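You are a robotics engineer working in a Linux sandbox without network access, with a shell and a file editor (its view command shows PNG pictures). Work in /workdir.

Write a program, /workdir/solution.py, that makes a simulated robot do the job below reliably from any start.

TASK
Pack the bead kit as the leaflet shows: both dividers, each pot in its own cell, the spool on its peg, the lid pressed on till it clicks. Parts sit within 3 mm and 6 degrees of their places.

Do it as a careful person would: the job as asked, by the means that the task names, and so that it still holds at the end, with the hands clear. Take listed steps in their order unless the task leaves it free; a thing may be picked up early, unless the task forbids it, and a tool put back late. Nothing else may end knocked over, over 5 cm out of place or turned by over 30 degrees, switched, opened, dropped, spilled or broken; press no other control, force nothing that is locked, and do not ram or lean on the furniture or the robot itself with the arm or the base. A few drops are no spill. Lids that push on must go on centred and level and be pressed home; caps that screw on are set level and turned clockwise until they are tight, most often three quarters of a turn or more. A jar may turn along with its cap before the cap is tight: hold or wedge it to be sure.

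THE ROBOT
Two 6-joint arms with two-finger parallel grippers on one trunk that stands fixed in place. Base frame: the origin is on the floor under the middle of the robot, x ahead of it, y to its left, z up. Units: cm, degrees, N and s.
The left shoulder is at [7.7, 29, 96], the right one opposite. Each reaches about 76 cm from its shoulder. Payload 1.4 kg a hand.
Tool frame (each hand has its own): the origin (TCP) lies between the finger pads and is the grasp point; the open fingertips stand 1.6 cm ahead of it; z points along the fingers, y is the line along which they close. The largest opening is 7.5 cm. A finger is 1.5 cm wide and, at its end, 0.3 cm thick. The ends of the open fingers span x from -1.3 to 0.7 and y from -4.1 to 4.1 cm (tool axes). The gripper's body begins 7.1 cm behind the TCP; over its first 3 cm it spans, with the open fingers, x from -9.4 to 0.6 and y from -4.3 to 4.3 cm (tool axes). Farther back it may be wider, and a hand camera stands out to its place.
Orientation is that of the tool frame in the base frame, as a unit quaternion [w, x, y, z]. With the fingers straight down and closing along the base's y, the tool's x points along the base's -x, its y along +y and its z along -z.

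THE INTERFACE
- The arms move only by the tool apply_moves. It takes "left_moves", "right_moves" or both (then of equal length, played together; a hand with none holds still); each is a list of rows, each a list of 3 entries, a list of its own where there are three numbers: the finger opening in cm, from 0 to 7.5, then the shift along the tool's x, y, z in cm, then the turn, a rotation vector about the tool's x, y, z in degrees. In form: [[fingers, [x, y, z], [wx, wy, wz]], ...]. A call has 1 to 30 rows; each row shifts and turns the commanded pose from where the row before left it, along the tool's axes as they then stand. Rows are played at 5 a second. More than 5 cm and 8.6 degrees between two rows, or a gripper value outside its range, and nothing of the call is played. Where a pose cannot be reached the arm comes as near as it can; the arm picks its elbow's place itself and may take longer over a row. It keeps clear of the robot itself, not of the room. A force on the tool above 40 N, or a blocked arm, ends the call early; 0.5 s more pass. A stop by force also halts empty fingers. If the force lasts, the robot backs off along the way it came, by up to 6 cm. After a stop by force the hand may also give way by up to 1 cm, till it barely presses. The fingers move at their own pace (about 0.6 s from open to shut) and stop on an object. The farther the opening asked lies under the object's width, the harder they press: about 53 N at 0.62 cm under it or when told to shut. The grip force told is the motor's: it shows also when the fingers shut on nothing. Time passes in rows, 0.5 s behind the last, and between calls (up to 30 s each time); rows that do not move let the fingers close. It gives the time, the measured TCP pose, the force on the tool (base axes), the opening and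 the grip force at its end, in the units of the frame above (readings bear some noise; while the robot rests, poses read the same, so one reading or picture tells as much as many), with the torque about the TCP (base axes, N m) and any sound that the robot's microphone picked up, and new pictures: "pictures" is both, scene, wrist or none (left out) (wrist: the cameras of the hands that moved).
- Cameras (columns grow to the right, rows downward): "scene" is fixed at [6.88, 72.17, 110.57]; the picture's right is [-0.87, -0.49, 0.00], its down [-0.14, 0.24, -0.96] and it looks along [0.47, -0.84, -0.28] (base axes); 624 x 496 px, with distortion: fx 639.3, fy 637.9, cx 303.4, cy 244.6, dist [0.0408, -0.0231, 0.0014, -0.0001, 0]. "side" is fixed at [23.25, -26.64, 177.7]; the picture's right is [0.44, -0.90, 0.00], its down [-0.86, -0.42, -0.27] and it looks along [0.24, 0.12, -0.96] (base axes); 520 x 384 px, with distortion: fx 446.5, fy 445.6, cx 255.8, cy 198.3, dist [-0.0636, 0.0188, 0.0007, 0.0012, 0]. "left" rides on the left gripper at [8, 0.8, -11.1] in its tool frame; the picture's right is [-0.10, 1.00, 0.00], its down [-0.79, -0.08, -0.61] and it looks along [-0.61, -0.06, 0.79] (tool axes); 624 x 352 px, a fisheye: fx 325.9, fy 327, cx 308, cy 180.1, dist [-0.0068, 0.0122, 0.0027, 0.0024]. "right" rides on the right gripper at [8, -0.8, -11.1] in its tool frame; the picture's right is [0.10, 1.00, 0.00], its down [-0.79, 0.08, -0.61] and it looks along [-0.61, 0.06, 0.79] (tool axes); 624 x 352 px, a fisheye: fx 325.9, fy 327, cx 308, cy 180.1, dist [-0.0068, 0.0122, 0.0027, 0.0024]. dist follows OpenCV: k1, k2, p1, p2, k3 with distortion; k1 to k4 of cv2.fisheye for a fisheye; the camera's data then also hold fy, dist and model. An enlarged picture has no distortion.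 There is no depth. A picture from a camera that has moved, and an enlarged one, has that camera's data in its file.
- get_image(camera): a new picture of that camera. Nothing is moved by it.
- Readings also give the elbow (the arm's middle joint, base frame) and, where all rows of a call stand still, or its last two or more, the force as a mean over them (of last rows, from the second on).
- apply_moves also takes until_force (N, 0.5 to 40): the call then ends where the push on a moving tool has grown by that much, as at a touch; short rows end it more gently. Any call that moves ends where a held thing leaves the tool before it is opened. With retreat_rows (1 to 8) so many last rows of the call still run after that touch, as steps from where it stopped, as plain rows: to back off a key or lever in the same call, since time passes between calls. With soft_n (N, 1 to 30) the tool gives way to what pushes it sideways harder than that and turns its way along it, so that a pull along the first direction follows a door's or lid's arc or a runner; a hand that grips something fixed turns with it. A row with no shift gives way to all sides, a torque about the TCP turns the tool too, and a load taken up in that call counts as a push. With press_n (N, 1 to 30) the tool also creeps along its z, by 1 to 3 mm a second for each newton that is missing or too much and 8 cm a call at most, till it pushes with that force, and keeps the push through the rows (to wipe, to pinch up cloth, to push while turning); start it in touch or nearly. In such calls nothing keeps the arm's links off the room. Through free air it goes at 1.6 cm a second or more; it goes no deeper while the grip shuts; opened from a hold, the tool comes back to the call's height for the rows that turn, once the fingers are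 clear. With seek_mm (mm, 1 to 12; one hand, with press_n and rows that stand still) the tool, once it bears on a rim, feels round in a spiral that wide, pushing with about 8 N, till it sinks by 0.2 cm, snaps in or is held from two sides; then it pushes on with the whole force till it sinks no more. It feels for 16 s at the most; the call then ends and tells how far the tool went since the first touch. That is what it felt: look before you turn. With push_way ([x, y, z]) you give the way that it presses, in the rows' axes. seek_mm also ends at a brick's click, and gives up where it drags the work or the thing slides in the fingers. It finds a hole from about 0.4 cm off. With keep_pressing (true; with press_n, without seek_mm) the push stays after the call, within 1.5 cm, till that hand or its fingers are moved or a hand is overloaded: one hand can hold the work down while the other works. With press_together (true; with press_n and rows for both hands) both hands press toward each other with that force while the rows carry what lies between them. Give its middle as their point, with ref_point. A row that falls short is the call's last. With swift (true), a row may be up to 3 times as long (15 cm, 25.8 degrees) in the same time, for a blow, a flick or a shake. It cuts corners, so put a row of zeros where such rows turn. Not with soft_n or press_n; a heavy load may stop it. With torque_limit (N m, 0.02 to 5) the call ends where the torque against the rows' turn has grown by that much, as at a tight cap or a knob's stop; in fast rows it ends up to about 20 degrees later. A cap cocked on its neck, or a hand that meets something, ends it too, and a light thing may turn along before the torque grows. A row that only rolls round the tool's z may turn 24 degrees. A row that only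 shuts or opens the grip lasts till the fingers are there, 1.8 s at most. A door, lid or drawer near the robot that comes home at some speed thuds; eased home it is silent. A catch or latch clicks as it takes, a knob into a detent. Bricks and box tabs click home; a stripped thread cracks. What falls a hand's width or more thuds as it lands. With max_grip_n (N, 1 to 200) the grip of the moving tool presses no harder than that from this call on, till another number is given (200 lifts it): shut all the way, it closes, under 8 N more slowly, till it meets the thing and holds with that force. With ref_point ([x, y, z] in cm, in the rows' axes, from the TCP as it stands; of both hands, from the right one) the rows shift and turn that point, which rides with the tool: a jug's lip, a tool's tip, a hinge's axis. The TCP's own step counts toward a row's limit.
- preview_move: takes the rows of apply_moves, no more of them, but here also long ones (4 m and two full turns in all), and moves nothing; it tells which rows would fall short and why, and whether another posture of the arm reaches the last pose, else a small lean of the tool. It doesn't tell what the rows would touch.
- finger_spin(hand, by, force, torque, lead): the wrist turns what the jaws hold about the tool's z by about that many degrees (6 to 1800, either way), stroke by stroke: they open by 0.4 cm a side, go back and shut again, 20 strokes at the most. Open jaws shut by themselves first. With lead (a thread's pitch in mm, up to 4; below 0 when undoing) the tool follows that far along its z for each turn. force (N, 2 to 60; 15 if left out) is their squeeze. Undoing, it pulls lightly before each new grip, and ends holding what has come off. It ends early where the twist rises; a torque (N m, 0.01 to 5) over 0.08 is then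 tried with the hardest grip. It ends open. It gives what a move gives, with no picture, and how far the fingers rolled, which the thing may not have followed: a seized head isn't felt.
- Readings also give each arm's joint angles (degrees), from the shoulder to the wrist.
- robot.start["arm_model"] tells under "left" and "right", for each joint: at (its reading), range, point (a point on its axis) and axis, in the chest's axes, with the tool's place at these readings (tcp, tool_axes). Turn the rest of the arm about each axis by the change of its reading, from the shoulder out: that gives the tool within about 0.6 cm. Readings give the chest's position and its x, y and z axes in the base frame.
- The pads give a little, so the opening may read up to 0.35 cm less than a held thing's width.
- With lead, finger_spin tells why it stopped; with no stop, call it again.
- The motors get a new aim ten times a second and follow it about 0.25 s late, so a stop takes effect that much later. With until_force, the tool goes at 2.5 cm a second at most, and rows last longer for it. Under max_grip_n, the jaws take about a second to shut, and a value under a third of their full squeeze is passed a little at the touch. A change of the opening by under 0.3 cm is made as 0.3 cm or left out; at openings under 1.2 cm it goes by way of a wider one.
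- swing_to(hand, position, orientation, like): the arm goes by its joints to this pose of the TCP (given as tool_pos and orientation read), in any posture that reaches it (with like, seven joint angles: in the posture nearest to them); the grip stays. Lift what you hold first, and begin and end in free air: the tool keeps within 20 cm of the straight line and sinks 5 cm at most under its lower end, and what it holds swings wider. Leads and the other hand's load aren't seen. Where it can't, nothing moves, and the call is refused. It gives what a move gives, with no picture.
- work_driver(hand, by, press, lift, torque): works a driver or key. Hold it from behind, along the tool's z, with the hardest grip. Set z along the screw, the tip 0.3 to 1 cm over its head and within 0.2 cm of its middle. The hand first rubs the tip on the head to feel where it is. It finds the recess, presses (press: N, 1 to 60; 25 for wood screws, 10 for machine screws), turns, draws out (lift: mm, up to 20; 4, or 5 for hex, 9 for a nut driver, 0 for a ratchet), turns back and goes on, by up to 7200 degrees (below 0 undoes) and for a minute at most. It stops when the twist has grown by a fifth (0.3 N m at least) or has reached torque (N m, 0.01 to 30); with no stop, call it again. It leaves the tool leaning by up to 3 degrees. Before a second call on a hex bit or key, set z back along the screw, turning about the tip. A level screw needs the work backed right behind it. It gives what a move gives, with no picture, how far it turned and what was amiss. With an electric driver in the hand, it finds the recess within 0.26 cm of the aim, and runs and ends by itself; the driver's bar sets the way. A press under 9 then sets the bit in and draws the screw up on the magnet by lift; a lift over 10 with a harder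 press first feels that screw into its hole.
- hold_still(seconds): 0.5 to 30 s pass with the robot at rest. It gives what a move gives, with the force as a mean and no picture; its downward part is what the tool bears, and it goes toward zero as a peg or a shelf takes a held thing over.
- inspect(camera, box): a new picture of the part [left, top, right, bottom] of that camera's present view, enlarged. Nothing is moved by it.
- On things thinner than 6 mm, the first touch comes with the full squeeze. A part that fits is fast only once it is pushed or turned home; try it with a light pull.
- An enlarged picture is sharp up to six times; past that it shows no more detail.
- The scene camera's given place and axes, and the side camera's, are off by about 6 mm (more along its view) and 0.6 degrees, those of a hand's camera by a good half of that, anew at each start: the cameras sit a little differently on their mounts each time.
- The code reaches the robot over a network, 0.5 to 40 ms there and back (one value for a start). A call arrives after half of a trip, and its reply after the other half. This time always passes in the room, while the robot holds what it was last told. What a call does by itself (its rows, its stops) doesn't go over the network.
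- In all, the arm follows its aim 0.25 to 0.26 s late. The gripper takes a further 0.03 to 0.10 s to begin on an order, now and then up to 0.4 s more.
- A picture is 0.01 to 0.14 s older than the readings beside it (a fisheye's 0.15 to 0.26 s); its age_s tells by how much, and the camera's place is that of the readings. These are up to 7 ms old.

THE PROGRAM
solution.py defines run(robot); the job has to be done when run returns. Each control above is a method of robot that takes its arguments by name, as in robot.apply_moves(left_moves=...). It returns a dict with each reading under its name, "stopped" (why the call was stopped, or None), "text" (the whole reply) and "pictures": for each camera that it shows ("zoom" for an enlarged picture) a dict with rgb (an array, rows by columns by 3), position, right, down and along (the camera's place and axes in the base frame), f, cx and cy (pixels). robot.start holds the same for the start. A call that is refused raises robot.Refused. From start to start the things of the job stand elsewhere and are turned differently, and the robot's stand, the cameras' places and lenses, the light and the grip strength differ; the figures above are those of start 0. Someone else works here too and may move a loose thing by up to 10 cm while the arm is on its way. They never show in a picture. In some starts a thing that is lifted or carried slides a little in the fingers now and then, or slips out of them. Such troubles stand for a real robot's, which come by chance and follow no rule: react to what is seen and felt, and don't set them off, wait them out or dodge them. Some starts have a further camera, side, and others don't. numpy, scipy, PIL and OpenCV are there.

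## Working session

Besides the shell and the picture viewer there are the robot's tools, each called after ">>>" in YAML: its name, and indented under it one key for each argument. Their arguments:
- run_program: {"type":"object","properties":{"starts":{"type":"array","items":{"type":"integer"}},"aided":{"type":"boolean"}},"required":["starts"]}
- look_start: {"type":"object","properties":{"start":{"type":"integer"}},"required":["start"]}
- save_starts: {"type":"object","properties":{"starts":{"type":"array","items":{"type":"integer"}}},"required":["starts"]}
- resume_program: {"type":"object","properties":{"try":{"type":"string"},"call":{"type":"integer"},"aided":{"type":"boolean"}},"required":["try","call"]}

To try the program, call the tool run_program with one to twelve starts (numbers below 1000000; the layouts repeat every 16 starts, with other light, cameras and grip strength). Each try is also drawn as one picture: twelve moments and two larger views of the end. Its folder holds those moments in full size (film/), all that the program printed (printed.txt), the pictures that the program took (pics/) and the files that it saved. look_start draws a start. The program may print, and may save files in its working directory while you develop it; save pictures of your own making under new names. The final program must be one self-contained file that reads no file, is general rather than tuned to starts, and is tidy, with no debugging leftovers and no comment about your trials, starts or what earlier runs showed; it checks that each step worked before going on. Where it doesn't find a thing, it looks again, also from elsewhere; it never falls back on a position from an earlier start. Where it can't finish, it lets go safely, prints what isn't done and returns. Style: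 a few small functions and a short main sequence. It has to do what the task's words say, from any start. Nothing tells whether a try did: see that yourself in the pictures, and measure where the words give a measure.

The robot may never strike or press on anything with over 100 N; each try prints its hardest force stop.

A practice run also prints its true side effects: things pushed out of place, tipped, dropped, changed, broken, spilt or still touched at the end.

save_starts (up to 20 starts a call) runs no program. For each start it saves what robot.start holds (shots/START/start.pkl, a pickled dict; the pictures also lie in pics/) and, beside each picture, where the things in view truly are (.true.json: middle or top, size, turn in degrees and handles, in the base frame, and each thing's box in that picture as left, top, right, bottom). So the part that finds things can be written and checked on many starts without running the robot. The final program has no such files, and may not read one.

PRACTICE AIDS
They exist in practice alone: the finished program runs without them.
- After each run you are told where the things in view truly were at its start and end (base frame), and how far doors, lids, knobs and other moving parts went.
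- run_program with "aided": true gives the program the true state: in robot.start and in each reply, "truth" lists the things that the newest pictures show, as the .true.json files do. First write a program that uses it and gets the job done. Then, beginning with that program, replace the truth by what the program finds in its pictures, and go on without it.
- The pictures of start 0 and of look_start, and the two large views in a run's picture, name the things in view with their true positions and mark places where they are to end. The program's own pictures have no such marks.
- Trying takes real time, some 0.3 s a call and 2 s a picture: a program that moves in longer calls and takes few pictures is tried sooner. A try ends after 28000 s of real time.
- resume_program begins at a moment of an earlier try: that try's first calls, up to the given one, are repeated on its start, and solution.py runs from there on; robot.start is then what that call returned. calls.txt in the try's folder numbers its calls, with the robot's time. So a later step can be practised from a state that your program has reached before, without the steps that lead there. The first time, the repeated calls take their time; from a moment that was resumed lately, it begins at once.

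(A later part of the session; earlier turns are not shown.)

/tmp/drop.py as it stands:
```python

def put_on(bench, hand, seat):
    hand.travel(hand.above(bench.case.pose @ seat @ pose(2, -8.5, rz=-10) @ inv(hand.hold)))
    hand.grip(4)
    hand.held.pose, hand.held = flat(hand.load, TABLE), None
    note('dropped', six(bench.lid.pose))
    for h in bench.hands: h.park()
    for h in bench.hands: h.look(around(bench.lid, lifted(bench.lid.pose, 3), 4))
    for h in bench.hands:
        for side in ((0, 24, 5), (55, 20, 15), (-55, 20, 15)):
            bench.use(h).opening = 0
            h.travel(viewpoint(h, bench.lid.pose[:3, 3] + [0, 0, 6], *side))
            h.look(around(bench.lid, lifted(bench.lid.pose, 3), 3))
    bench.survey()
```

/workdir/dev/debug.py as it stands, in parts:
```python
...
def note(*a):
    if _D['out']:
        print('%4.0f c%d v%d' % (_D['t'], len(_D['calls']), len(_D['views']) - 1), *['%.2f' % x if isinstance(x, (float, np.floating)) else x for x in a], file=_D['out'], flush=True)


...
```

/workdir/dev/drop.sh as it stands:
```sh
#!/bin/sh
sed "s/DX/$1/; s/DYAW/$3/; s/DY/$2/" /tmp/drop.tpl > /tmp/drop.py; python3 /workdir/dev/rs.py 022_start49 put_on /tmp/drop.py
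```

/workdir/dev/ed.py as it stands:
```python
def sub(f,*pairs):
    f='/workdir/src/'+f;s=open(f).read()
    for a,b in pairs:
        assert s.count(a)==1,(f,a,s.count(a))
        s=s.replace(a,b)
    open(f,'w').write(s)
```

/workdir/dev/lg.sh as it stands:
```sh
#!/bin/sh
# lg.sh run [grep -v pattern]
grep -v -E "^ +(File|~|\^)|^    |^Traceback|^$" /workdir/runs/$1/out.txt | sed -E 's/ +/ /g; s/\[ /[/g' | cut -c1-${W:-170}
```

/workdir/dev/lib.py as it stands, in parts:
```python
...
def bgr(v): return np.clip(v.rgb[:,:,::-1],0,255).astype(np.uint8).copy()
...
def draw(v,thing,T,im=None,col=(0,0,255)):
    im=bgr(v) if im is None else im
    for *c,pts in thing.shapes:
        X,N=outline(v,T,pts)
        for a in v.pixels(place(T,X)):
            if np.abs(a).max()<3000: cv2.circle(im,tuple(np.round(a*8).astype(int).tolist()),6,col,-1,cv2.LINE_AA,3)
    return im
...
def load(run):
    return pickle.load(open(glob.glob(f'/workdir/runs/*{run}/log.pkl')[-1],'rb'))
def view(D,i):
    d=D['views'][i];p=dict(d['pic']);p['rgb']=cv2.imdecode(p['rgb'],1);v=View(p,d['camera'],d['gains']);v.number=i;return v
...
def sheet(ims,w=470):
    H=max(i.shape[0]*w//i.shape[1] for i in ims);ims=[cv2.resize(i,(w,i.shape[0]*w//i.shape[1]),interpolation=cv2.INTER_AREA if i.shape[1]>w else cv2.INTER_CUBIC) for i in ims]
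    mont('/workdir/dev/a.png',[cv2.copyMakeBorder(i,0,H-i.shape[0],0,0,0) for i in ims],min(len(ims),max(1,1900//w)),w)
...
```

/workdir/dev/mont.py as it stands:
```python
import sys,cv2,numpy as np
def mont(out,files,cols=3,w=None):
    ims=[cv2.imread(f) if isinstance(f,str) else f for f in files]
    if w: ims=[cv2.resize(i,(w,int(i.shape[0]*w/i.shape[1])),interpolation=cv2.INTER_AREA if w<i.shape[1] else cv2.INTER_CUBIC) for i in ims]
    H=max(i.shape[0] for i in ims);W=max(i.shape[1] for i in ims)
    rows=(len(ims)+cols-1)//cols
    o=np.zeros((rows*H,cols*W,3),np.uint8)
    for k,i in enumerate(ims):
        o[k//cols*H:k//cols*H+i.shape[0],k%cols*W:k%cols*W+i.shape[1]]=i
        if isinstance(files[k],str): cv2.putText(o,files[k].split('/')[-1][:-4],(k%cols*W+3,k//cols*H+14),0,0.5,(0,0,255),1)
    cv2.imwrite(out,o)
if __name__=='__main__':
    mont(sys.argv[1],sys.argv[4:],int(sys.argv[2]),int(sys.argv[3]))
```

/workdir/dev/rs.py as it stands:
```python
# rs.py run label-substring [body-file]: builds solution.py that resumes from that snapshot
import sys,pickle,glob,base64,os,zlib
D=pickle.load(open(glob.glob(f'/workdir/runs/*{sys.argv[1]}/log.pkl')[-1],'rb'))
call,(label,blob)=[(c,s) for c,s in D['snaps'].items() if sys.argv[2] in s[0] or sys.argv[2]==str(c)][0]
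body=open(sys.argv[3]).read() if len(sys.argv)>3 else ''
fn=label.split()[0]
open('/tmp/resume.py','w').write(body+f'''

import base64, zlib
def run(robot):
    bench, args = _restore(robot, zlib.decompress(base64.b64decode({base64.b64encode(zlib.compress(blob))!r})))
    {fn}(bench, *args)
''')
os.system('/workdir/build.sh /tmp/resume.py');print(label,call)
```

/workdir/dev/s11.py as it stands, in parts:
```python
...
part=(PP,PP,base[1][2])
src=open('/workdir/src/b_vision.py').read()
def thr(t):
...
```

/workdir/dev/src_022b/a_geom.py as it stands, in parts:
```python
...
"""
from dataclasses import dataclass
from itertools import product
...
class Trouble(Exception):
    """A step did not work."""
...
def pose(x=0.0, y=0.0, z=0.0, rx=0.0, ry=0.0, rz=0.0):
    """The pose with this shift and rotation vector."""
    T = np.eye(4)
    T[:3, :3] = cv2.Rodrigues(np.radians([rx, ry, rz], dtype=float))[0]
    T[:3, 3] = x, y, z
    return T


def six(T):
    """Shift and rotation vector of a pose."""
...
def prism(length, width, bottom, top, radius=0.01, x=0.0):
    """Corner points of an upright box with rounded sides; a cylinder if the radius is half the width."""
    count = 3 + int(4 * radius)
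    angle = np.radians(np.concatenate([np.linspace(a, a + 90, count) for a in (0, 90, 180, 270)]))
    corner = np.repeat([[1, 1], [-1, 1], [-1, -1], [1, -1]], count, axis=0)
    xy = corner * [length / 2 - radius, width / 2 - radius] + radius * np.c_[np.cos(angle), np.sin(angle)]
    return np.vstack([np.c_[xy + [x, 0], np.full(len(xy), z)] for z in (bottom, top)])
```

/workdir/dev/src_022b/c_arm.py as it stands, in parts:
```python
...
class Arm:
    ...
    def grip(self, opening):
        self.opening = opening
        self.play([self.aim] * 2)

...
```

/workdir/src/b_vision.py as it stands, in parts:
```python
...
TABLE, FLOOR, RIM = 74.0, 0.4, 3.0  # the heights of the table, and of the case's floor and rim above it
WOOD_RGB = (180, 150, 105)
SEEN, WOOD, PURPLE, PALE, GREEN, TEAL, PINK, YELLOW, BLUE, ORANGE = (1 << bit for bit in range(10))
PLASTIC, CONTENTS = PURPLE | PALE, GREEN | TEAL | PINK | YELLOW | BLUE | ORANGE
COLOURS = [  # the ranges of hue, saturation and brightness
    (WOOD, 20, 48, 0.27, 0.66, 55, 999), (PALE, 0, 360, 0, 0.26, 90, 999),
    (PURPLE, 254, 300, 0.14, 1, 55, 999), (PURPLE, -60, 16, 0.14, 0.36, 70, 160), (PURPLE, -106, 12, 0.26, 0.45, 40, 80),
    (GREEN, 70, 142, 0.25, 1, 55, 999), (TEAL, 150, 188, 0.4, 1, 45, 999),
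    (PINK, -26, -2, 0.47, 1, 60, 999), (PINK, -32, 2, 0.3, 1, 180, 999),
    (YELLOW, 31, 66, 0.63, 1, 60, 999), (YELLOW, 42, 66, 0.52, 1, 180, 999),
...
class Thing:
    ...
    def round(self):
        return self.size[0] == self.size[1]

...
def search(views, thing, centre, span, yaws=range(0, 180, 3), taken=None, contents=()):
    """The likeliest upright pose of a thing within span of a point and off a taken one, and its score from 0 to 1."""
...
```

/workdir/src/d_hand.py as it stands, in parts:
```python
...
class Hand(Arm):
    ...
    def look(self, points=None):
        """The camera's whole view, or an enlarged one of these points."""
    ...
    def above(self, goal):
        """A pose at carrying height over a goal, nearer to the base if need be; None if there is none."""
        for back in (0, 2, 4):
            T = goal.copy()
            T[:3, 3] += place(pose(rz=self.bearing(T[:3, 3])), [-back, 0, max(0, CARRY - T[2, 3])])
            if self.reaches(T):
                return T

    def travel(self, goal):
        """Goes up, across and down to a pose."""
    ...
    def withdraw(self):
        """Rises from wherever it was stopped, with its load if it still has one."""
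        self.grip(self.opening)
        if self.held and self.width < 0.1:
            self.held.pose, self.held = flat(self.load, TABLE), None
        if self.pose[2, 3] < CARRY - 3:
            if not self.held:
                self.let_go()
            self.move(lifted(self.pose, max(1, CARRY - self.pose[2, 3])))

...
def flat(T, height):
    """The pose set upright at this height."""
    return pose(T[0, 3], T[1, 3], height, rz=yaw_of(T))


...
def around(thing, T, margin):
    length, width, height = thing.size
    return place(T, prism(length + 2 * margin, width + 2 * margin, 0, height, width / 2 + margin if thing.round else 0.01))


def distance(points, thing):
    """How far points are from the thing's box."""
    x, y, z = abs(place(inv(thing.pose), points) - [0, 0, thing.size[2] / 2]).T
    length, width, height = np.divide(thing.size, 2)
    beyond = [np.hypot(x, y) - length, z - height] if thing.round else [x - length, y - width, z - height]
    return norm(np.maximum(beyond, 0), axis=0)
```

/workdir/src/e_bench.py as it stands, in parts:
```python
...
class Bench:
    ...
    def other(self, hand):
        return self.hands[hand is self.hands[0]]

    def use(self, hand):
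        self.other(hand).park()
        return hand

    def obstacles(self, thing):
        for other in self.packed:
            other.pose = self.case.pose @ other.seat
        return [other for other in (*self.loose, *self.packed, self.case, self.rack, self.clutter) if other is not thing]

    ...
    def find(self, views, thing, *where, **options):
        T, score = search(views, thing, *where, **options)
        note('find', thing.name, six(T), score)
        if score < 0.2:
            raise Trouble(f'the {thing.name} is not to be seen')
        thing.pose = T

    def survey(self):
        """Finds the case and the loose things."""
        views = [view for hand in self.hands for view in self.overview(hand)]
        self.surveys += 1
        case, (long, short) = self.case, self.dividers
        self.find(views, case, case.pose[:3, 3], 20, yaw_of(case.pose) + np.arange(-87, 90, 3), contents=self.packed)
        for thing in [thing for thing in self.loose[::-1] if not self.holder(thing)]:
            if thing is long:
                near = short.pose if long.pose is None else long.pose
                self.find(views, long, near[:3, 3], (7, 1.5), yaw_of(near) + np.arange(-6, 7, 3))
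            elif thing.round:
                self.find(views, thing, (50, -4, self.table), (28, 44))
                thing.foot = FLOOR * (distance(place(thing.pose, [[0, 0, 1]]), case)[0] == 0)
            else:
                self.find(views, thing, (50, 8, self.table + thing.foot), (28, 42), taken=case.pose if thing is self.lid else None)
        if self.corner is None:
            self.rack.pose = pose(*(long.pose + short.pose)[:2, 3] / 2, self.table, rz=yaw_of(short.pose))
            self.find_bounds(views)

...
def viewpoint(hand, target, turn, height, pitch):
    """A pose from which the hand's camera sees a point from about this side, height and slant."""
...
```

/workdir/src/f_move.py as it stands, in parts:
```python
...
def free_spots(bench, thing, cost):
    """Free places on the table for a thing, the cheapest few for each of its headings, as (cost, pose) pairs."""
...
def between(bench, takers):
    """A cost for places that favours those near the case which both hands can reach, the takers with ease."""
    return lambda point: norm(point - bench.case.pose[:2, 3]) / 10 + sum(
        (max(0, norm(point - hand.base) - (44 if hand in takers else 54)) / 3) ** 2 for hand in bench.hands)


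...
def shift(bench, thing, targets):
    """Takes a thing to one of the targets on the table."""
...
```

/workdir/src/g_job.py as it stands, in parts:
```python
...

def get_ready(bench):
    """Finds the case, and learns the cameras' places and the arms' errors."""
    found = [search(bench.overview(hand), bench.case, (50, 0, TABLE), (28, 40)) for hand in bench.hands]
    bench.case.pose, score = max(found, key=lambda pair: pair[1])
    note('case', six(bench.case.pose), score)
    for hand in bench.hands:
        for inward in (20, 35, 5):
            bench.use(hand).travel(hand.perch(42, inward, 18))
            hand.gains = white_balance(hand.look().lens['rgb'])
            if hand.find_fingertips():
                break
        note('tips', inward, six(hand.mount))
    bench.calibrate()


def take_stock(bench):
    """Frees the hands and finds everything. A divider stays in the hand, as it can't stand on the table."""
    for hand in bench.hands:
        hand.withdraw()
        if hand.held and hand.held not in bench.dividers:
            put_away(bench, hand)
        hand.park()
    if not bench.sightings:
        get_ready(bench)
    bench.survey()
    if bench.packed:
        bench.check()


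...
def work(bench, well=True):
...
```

View /workdir/dev/a.png

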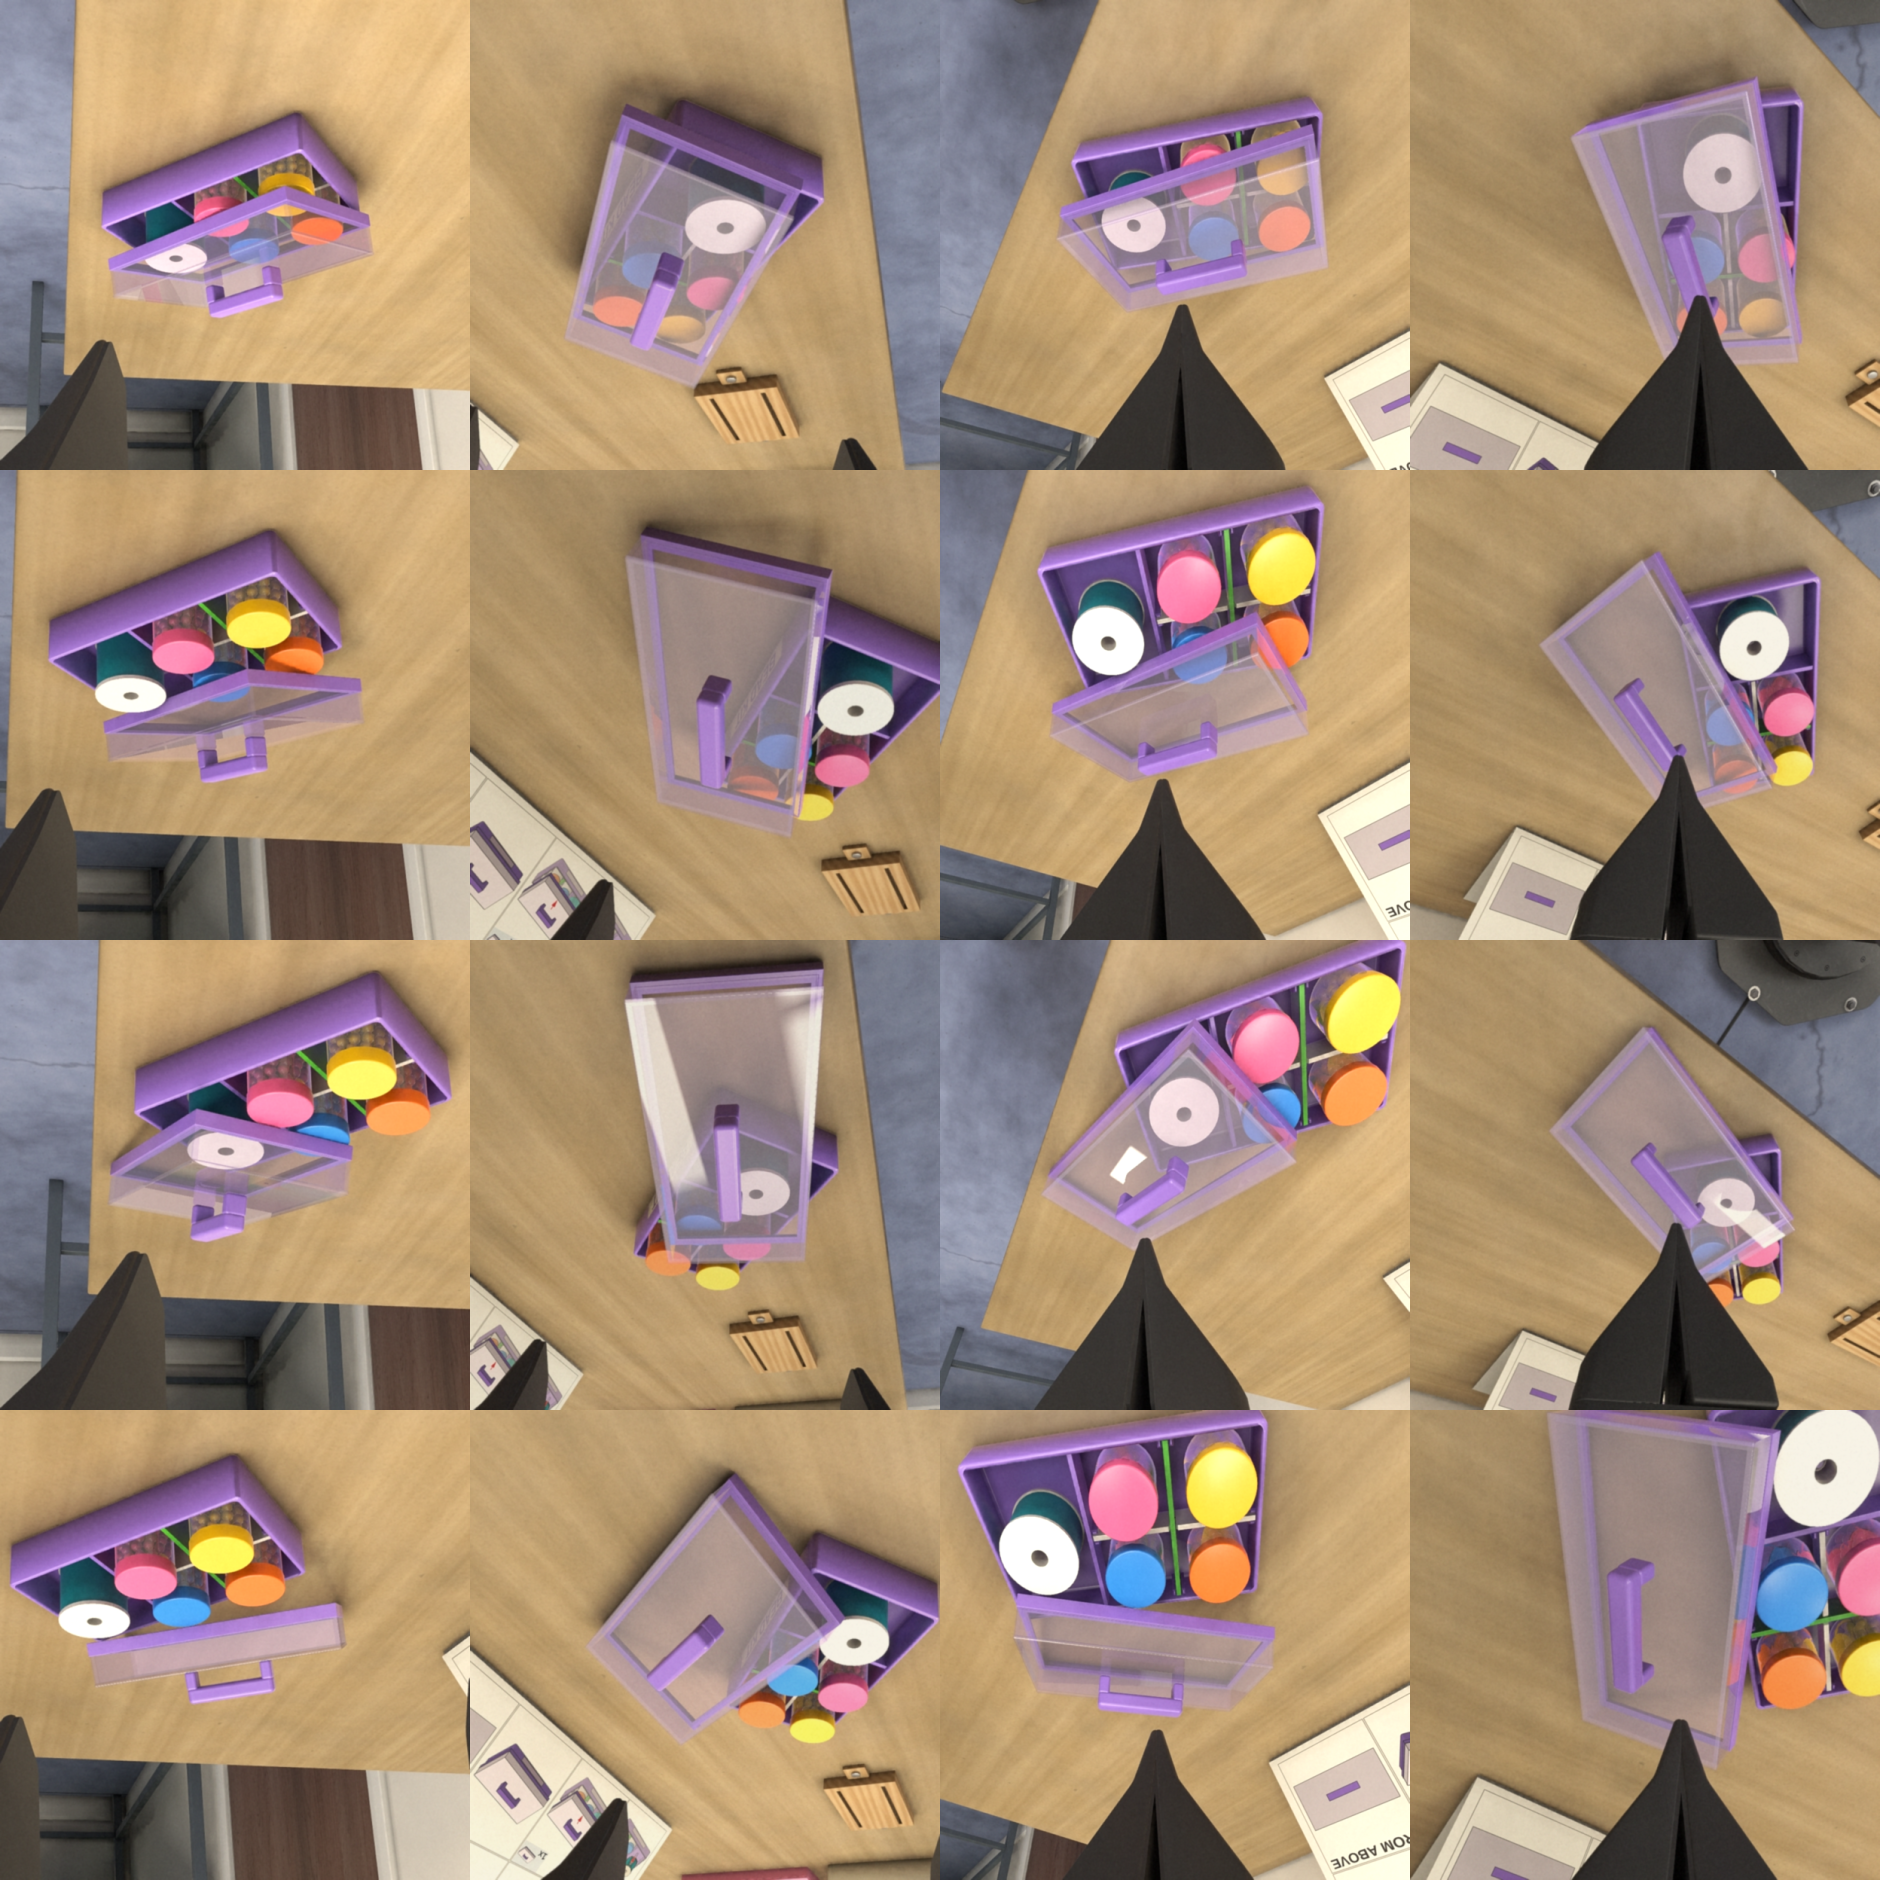

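```bash
cd /workdir/dev; cat > p11.py <<'E'
import lib
from lib import *
DEEP=1<<10
lib.COLOURS.append((DEEP,254,290,float(sys.argv[1]),1,float(sys.argv[2]),999))
H=Thing('handle',(6.2,1.25,.8),[(DEEP,6.2,1.25,z) for z in (4.8,5.2)]);ims=[]
cases=[(load(r+'_start49'),s) for r in ('023','024','025','026') for s in ((0,1),(0,1,2,5),range(8,14))]+[(load('022_start47'),range(k,k+6)) for k in (163,170,177)]+[(load('022_start46'),None)]
for D,s in cases:
    if s is None:
        i=[k for k,v in enumerate(D['views']) if v['call']>511][0];s=range(i,i+6)
    t=D['views'][s[-1]]['truth']['lid'];vs=[view(D,i) for i in s];t0=time.time()
    R=sorted([search(vs,H,(t['centre'][0]+2,t['centre'][1]+2,73.9+h),9,range(0,180,6)) for h in np.arange(0,5.6,.5)],key=lambda r:-r[1])
    T,sc=R[0];print(list(s)[:3],len(s),six(T)[[0,1,2,5]],'%.2f'%sc,'truth',t['centre'][:2],'%.1f'%(t['centre'][2]-2.7),t['yaw']%180,t['tilt'],[(round(r[0][2,3],1),round(r[1],2)) for r in R[1:4]],'%.1fs'%(time.time()-t0))
    if len(s)==4:
        for v in vs:
            im=bgr(v);im[v.colours&DEEP>0]=(255,0,0);ims.append(draw(v,Thing('',(),[],[(0,0,prism(6.2,1.25,4.55,5.35))]),T,im))
sheet(ims,350)
E
python3 p11.py 0.3 100 | sed 's/np.float64//g'
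```

```text
[0, 1] 2 [37.70 -7.00 76.40 54.00] 0.69 truth [37.4, -6.5] 77.4 55.0 14 [((76.9), 0.58), ((75.9), 0.55), ((74.9), 0.42)] 0.9s
[0, 1, 2] 4 [37.90 -7.00 76.90 54.00] 0.67 truth [37.4, -6.5] 77.4 55.0 14 [((76.4), 0.65), ((77.4), 0.58), ((75.9), 0.51)] 1.0s
[8, 9, 10] 6 [37.90 -7.00 76.90 54.00] 0.77 truth [37.4, -6.5] 77.4 55.0 14 [((77.4), 0.73), ((76.4), 0.7), ((77.9), 0.61)] 1.1s
[0, 1] 2 [ 40.90 -11.40  75.90  66.00] 0.68 truth [40.2, -11.3] 76.8 67.0 18 [((75.4), 0.64), ((76.4), 0.56), ((79.4), 0.54)] 0.9s
[0, 1, 2] 4 [ 40.70 -12.00  75.90  60.00] 0.64 truth [40.2, -11.3] 76.8 67.0 18 [((76.4), 0.63), ((76.9), 0.58), ((75.4), 0.57)] 1.0s
[8, 9, 10] 6 [ 40.70 -11.60  76.40  60.00] 0.60 truth [40.2, -11.3] 76.8 67.0 18 [((75.9), 0.59), ((75.4), 0.58), ((76.9), 0.57)] 1.1s
[0, 1] 2 [ 33.30 -14.00  74.90  72.00] 0.39 truth [33.2, -13.3] 76.3 76.0 16 [((74.4), 0.37), ((75.4), 0.36), ((73.9), 0.35)] 1.0s
[0, 1, 2] 4 [ 33.70 -13.80  74.90  72.00] 0.52 truth [33.2, -13.3] 76.3 76.0 16 [((75.4), 0.52), ((74.4), 0.5), ((75.9), 0.49)] 1.0s
[8, 9, 10] 6 [ 33.30 -13.20  75.90  66.00] 0.41 truth [33.2, -13.3] 76.3 76.0 16 [((74.9), 0.41), ((75.4), 0.4), ((76.4), 0.4)] 1.1s
[0, 1] 2 [ 43.30 -12.50  74.90  30.00] 0.75 truth [43.0, -11.8] 76.0 30.0 27 [((79.4), 0.58), ((74.4), 0.47), ((78.9), 0.47)] 0.9s
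[0, 1, 2] 4 [ 43.70 -12.50  74.90  30.00] 0.60 truth [43.0, -11.8] 76.0 30.0 27 [((75.4), 0.6), ((75.9), 0.57), ((76.4), 0.42)] 1.0s
[8, 9, 10] 6 [ 43.70 -12.70  74.90  30.00] 0.75 truth [43.0, -11.8] 76.0 30.0 27 [((75.4), 0.7), ((74.4), 0.6), ((75.9), 0.53)] 1.1s
[163, 164, 165] 6 [38.40 -7.10 73.90 36.00] 0.32 truth [45.5, -9.2] 75.4 38.0 18 [((74.4), 0.29), ((74.9), 0.27), ((75.4), 0.24)] 1.1s
[170, 171, 172] 6 [ 46.80 -10.70  73.90  36.00] 0.34 truth [45.5, -9.2] 75.4 38.0 18 [((74.4), 0.34), ((74.9), 0.32), ((75.4), 0.29)] 1.1s
[177, 178, 179] 6 [45.80 -9.50 74.90 42.00] 0.33 truth [45.5, -9.2] 75.4 38.0 18 [((74.4), 0.33), ((73.9), 0.3), ((75.4), 0.29)] 1.1s
[157, 158, 159] 6 [  63.70   29.90   73.90  126.00] 0.47 truth [64.6, 29.6] 74.0 125.0 0 [((74.4), 0.44), ((74.9), 0.41), ((75.4), 0.4)] 1.1s
```

View /workdir/dev/a.png

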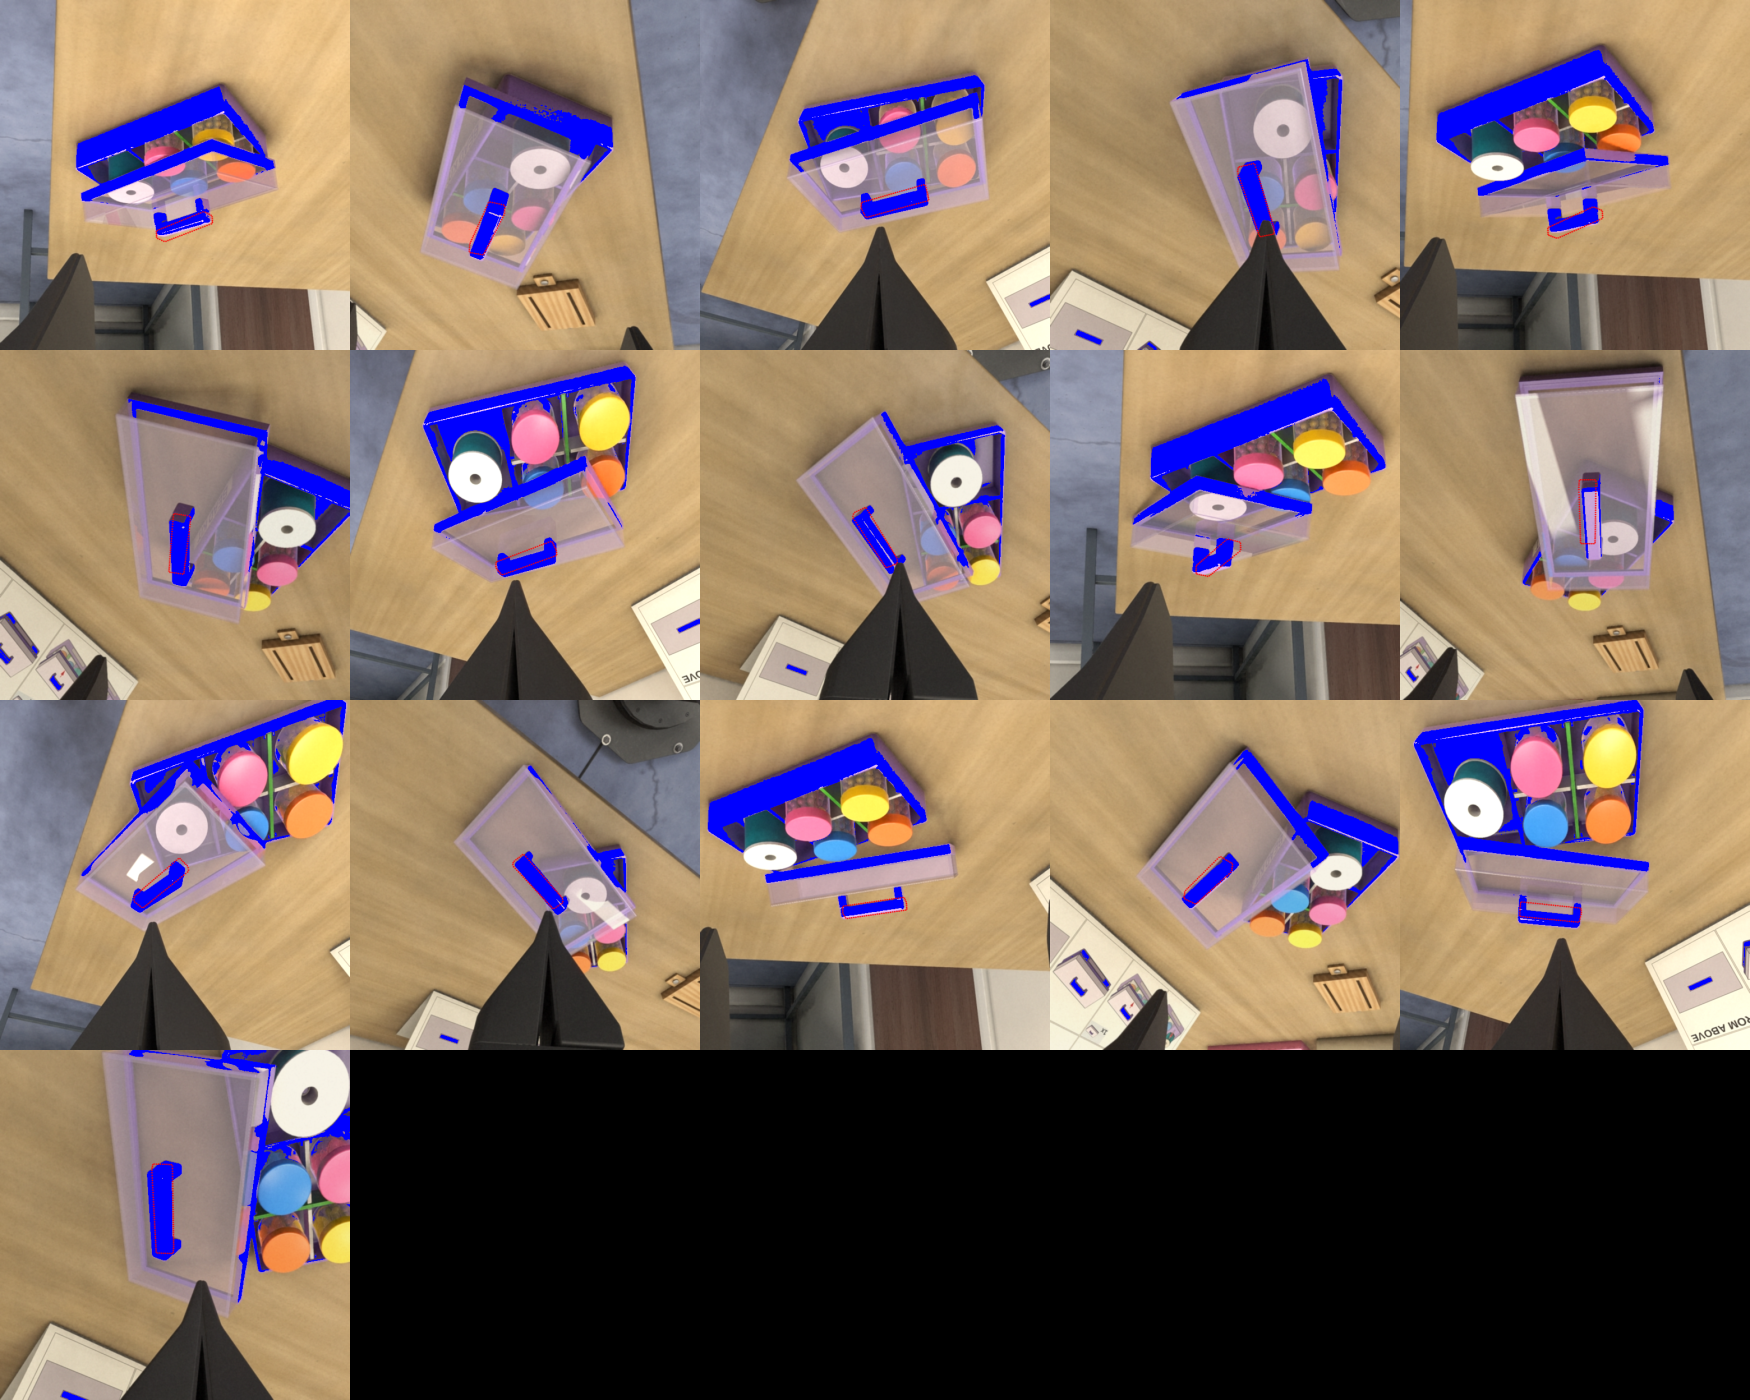

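```bash
cd /workdir/dev; python3 p11.py 0.26 100 | sed 's/np.float64//g' | cut -c1-100; cd ..; python3 - <<'E'
import sys;sys.path.insert(0,'dev')
from ed import sub
sub('a_geom.py',("import dataclass","import dataclass, replace"))
sub('b_vision.py',
("SEEN, WOOD, PURPLE, PALE, GREEN, TEAL, PINK, YELLOW, BLUE, ORANGE = (1 << bit for bit in range(10))","SEEN, WOOD, PURPLE, PALE, GREEN, TEAL, PINK, YELLOW, BLUE, ORANGE, VIOLET = (1 << bit for bit in range(11))"),
("    (GREEN, 70,","    (VIOLET, 254, 290, 0.28, 1, 100, 999), (GREEN, 70,"))
sub('d_hand.py',("self.held.pose, self.held = flat(self.load, TABLE), None","self.held.pose, self.held = self.load, None"))
sub('e_bench.py',("if other is not thing]","if other.name != thing.name]"),
("self.find(views, case, case.pose[:3, 3], 20,","self.find(views, case, (*case.pose[:2, 3], self.table), 20,"))
sub('g_job.py',
('''def take_stock(bench):''','''def lift_off(bench):
    """Stands the lid back on the table after a fall beside or on the case. It may lie askew, so only its handle counts."""
    lid, views = bench.lid, []
    for hand in bench.hands:
        points = around(lid, flat(lid.pose, bench.table + 3), 4)
        views.append(hand.look(points))
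        bench.use(hand).opening = 0
        hand.travel(viewpoint(hand, points.mean(axis=0), 0, 24, 5))
        views.append(hand.look(points))
    handle = replace(lid, faces=[(VIOLET, 6.2, 1.25, 4.5)], shapes=[(VIOLET, *lid.shapes[1][1:])], grips=lid.grips[:1])
    found = [search(views, handle, (*lid.pose[:2, 3], bench.table + foot), 8, range(0, 180, 6)) for foot in np.arange(0, 5, 0.5)]
    handle.pose, score = max(found, key=lambda pair: pair[1])
    note('handle', six(handle.pose), score)
    if score > 0.35:
        handle.foot = handle.pose[2, 3] - bench.table
        shift(bench, handle, free_spots(bench, handle, between(bench, bench.hands)))
        lid.pose = handle.pose


def take_stock(bench):'''),
('''        get_ready(bench)
''','''        get_ready(bench)
    if bench.loose == [bench.lid] and bench.lid.pose[2, 3] > bench.table + 1 and distance(bench.lid.pose[:3, 3][None], bench.case) < 14:
        lift_off(bench)
'''))
E
cat > /tmp/drop.tpl <<'E'

def put_on(bench, hand, seat):
    global put_on
    hand.travel(hand.above(bench.case.pose @ seat @ pose(DX, DY, rz=DYAW) @ inv(hand.hold)))
    hand.grip(4); hand.grip(0)
    take_stock(bench)
E
dev/drop.sh -8 -4 30
```

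```text
[0, 1] 2 [37.70 -7.00 76.40 54.00] 0.71 truth [37.4, -6.5] 77.4 55.0 14 [((76.9), 0.65), ((75.9), 0.
[0, 1, 2] 4 [37.90 -7.00 76.90 54.00] 0.70 truth [37.4, -6.5] 77.4 55.0 14 [((76.4), 0.65), ((77.4),
[8, 9, 10] 6 [37.90 -7.00 76.90 54.00] 0.76 truth [37.4, -6.5] 77.4 55.0 14 [((77.4), 0.76), ((76.4)
[0, 1] 2 [ 40.90 -11.40  75.90  66.00] 0.68 truth [40.2, -11.3] 76.8 67.0 18 [((75.4), 0.64), ((76.4
[0, 1, 2] 4 [ 40.90 -11.80  75.90  60.00] 0.66 truth [40.2, -11.3] 76.8 67.0 18 [((76.4), 0.65), ((7
[8, 9, 10] 6 [ 40.70 -11.60  76.40  60.00] 0.67 truth [40.2, -11.3] 76.8 67.0 18 [((76.9), 0.65), ((
[0, 1] 2 [ 33.70 -12.20  75.40  78.00] 0.46 truth [33.2, -13.3] 76.3 76.0 16 [((75.9), 0.44), ((76.4
[0, 1, 2] 4 [ 33.30 -13.60  75.90  72.00] 0.57 truth [33.2, -13.3] 76.3 76.0 16 [((75.4), 0.57), ((7
[8, 9, 10] 6 [ 33.10 -12.80  76.40  72.00] 0.45 truth [33.2, -13.3] 76.3 76.0 16 [((75.9), 0.44), ((
[0, 1] 2 [ 43.30 -12.50  74.90  30.00] 0.77 truth [43.0, -11.8] 76.0 30.0 27 [((79.4), 0.59), ((78.9
[0, 1, 2] 4 [ 43.70 -12.70  75.40  30.00] 0.61 truth [43.0, -11.8] 76.0 30.0 27 [((74.9), 0.6), ((75
[8, 9, 10] 6 [ 43.50 -12.70  75.40  30.00] 0.78 truth [43.0, -11.8] 76.0 30.0 27 [((74.9), 0.75), ((
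[163, 164, 165] 6 [38.40 -7.30 73.90 36.00] 0.35 truth [45.5, -9.2] 75.4 38.0 18 [((74.4), 0.29), ((
[170, 171, 172] 6 [ 46.80 -10.70  73.90  36.00] 0.33 truth [45.5, -9.2] 75.4 38.0 18 [((74.4), 0.33)
[177, 178, 179] 6 [45.80 -9.50 74.90 36.00] 0.34 truth [45.5, -9.2] 75.4 38.0 18 [((74.4), 0.33), ((
[157, 158, 159] 6 [  64.10   29.90   73.90  126.00] 0.48 truth [64.6, 29.6] 74.0 125.0 0 [((74.4), 0
put_on  483
```

>>> resume_program:
  try: "022_start49"
  call: 483
  aided: true

```text
start 49: the program ran to its end; ended at 918 s after 49 calls; force stops 0; side effects: none; picture: runs/027_start49/film.png
truly, at the start (base frame, cm): purple bead case middle [36.9, -11.7, 75.5], turned 76.0 degrees; long divider middle [36.7, 23.5, 75.8], turned -90.0 degrees; short divider middle [41.7, 23.5, 75.8], turned -90.0 degrees; pink bead pot middle [57.1, 0.9, 76.1], turned -141.0 degrees; yellow bead pot middle [37.4, -33.6, 76.1], turned -118.0 degrees; blue bead pot middle [57.9, -31.2, 76.1], turned -150.0 degrees; orange bead pot middle [47.7, -11.1, 76.1], turned -103.0 degrees; elastic cord spool middle [43.1, 7.8, 76.0], turned -77.0 degrees; clear case lid middle [54.5, 25.7, 76.7], turned 72.0 degrees
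truly, at the end (base frame, cm): purple bead case middle [36.5, -4.8, 75.5], turned 46.0 degrees; long divider middle [38.5, -2.6, 75.6], turned -134.0 degrees; short divider middle [38.6, -2.6, 75.6], turned -45.0 degrees; pink bead pot middle [35.2, -2.9, 76.5], turned -160.0 degrees; yellow bead pot middle [38.9, 1.0, 76.5], turned -11.0 degrees; blue bead pot middle [38.2, -5.8, 76.5], turned -147.0 degrees; orange bead pot middle [42.1, -2.4, 76.5], turned -134.0 degrees; elastic cord spool middle [32.9, -8.4, 76.4], turned -138.0 degrees; clear case lid middle [37.1, -21.3, 76.7], turned 180.0 degrees; gift box middle [40.2, 55.5, 76.0], turned -90.0 degrees
```

```bash
cd /workdir; dev/lg.sh 027_start49
```

```text
 0 c0 v-1 SNAP put_on 
 847 c16 v3 handle [33.71 -12.99 76.96 0.00 0.00 72.00] 0.57
 847 c16 v3 plan lid 28.30 ('right', array([35.50, -21.67, 0.00]), 'pitch', 0)
 852 c18 v4 sight lid [33.55 -13.71 77.42 0.07 -0.05 76.77] moved [-0.16 -0.71 0.46] score 0.96 support 0.95
 858 c21 v4 gripped 1.32 [0.06 0.01 -0.17 -0.03 -0.02 0.03] q [34.26 28.82 104.52 50.52 90.30 -39.29]
 872 c29 v4 set down [-0.93 -0.18 -0.87 -0.49 2.35 0.09]
 910 c46 v10 find case [36.46 -4.70 73.96 0.00 0.00 45.42] 0.58
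 910 c46 v10 find lid [37.00 -21.40 73.96 0.00 0.00 3.00] 0.61
 918 c48 v11 case left [0.16 0.05 -0.36 0.18 0.30 0.18] support 0.84
 918 c49 v12 case right [0.12 0.00 -0.05 0.06 0.33 0.07] support 0.73
 918 c49 v12 CHECK pink pot [0.02 0.02 0.04 0.02 -0.01 -0.00] 0.86
 918 c49 v12 CHECK yellow pot [0.18 0.05 0.03 0.02 0.02 0.00] 0.93
 918 c49 v12 CHECK blue pot [0.08 0.27 0.02 0.03 -0.01 0.00] 0.81
 918 c49 v12 CHECK orange pot [0.05 -0.11 0.02 0.02 0.00 -0.00] 0.93
 918 c49 v12 CHECK spool [0.08 -0.01 -0.00 0.01 -0.04 0.00] 0.80
 918 c49 v12 end
```

```bash
cd /workdir; cat > /tmp/drop.tpl <<'E'

_put_on, _drops = put_on, [pose(DX, DY, rz=DYAW), pose(-1, -2, rz=12), pose(-2, -6, rz=25), pose(0.3, 0.2, rz=2), pose(2, -8.5, rz=-10), pose(-13, -2, rz=-20)]
def put_on(bench, hand, seat):
    if not _drops: return _put_on(bench, hand, seat)
    first = len(_drops) == 6
    hand.travel(hand.above(bench.case.pose @ seat @ _drops.pop(0) @ inv(hand.hold)))
    hand.grip(4); hand.grip(0)
    if not first: raise Trouble('dropped')
    work(bench, False)
E
dev/drop.sh -5 -10 -25
```

```text
put_on  483
```

>>> resume_program:
  try: "022_start49"
  call: 483
  aided: true

```text
start 49: the program ran to its end; ended at 8058 s after 3060 calls; force stops 0; side effects: kit lid on the floor; picture: runs/028_start49/film.png
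truly, at the start (base frame, cm): purple bead case middle [36.9, -11.7, 75.5], turned 76.0 degrees; long divider middle [36.7, 23.5, 75.8], turned -90.0 degrees; short divider middle [41.7, 23.5, 75.8], turned -90.0 degrees; pink bead pot middle [57.1, 0.9, 76.1], turned -141.0 degrees; yellow bead pot middle [37.4, -33.6, 76.1], turned -118.0 degrees; blue bead pot middle [57.9, -31.2, 76.1], turned -150.0 degrees; orange bead pot middle [47.7, -11.1, 76.1], turned -103.0 degrees; elastic cord spool middle [43.1, 7.8, 76.0], turned -77.0 degrees; clear case lid middle [54.5, 25.7, 76.7], turned 72.0 degrees
truly, at the end (base frame, cm): purple bead case middle [36.5, -4.8, 75.5], turned 46.0 degrees; long divider middle [38.6, -2.6, 75.6], turned -134.0 degrees; short divider middle [38.6, -2.6, 75.6], turned -44.0 degrees; pink bead pot middle [35.2, -2.8, 76.5], turned -163.0 degrees; yellow bead pot middle [38.9, 0.9, 76.5], turned -11.0 degrees; blue bead pot middle [38.4, -6.0, 76.5], turned -107.0 degrees; orange bead pot middle [42.0, -2.4, 76.5], turned -136.0 degrees; elastic cord spool middle [32.9, -8.4, 76.4], turned -138.0 degrees; clear case lid middle [13.9, -26.4, 2.7], turned 48.0 degrees; gift box middle [40.2, 55.5, 76.0], turned -90.0 degrees
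g: dropped
g: dropped
g: dropped
g: dropped
g: dropped
g: the lid could not be picked up
g: the lid could not be picked up
g: the lid could not be picked up
g: the lid could not be picked up
g: the lid could not be picked up
g: the lid could not be picked up
g: the lid could not be picked up
g: the lid could not be picked up
g: the lid could not be picked up
g: the lid could not be picked up
g: the lid could not be picked up
g: the lid could not be picked up
g: the lid could not be picked up
g: the lid could not be picked up
g: the lid could not be picked up
g: the lid could not be picked up
g: the lid could not be picked up
g: the lid could not be picked up
g: the right arm fell short
g: the lid could not be picked up
g: the lid could not be picked up
g: the lid could not be picked up
Not packed: lid
```

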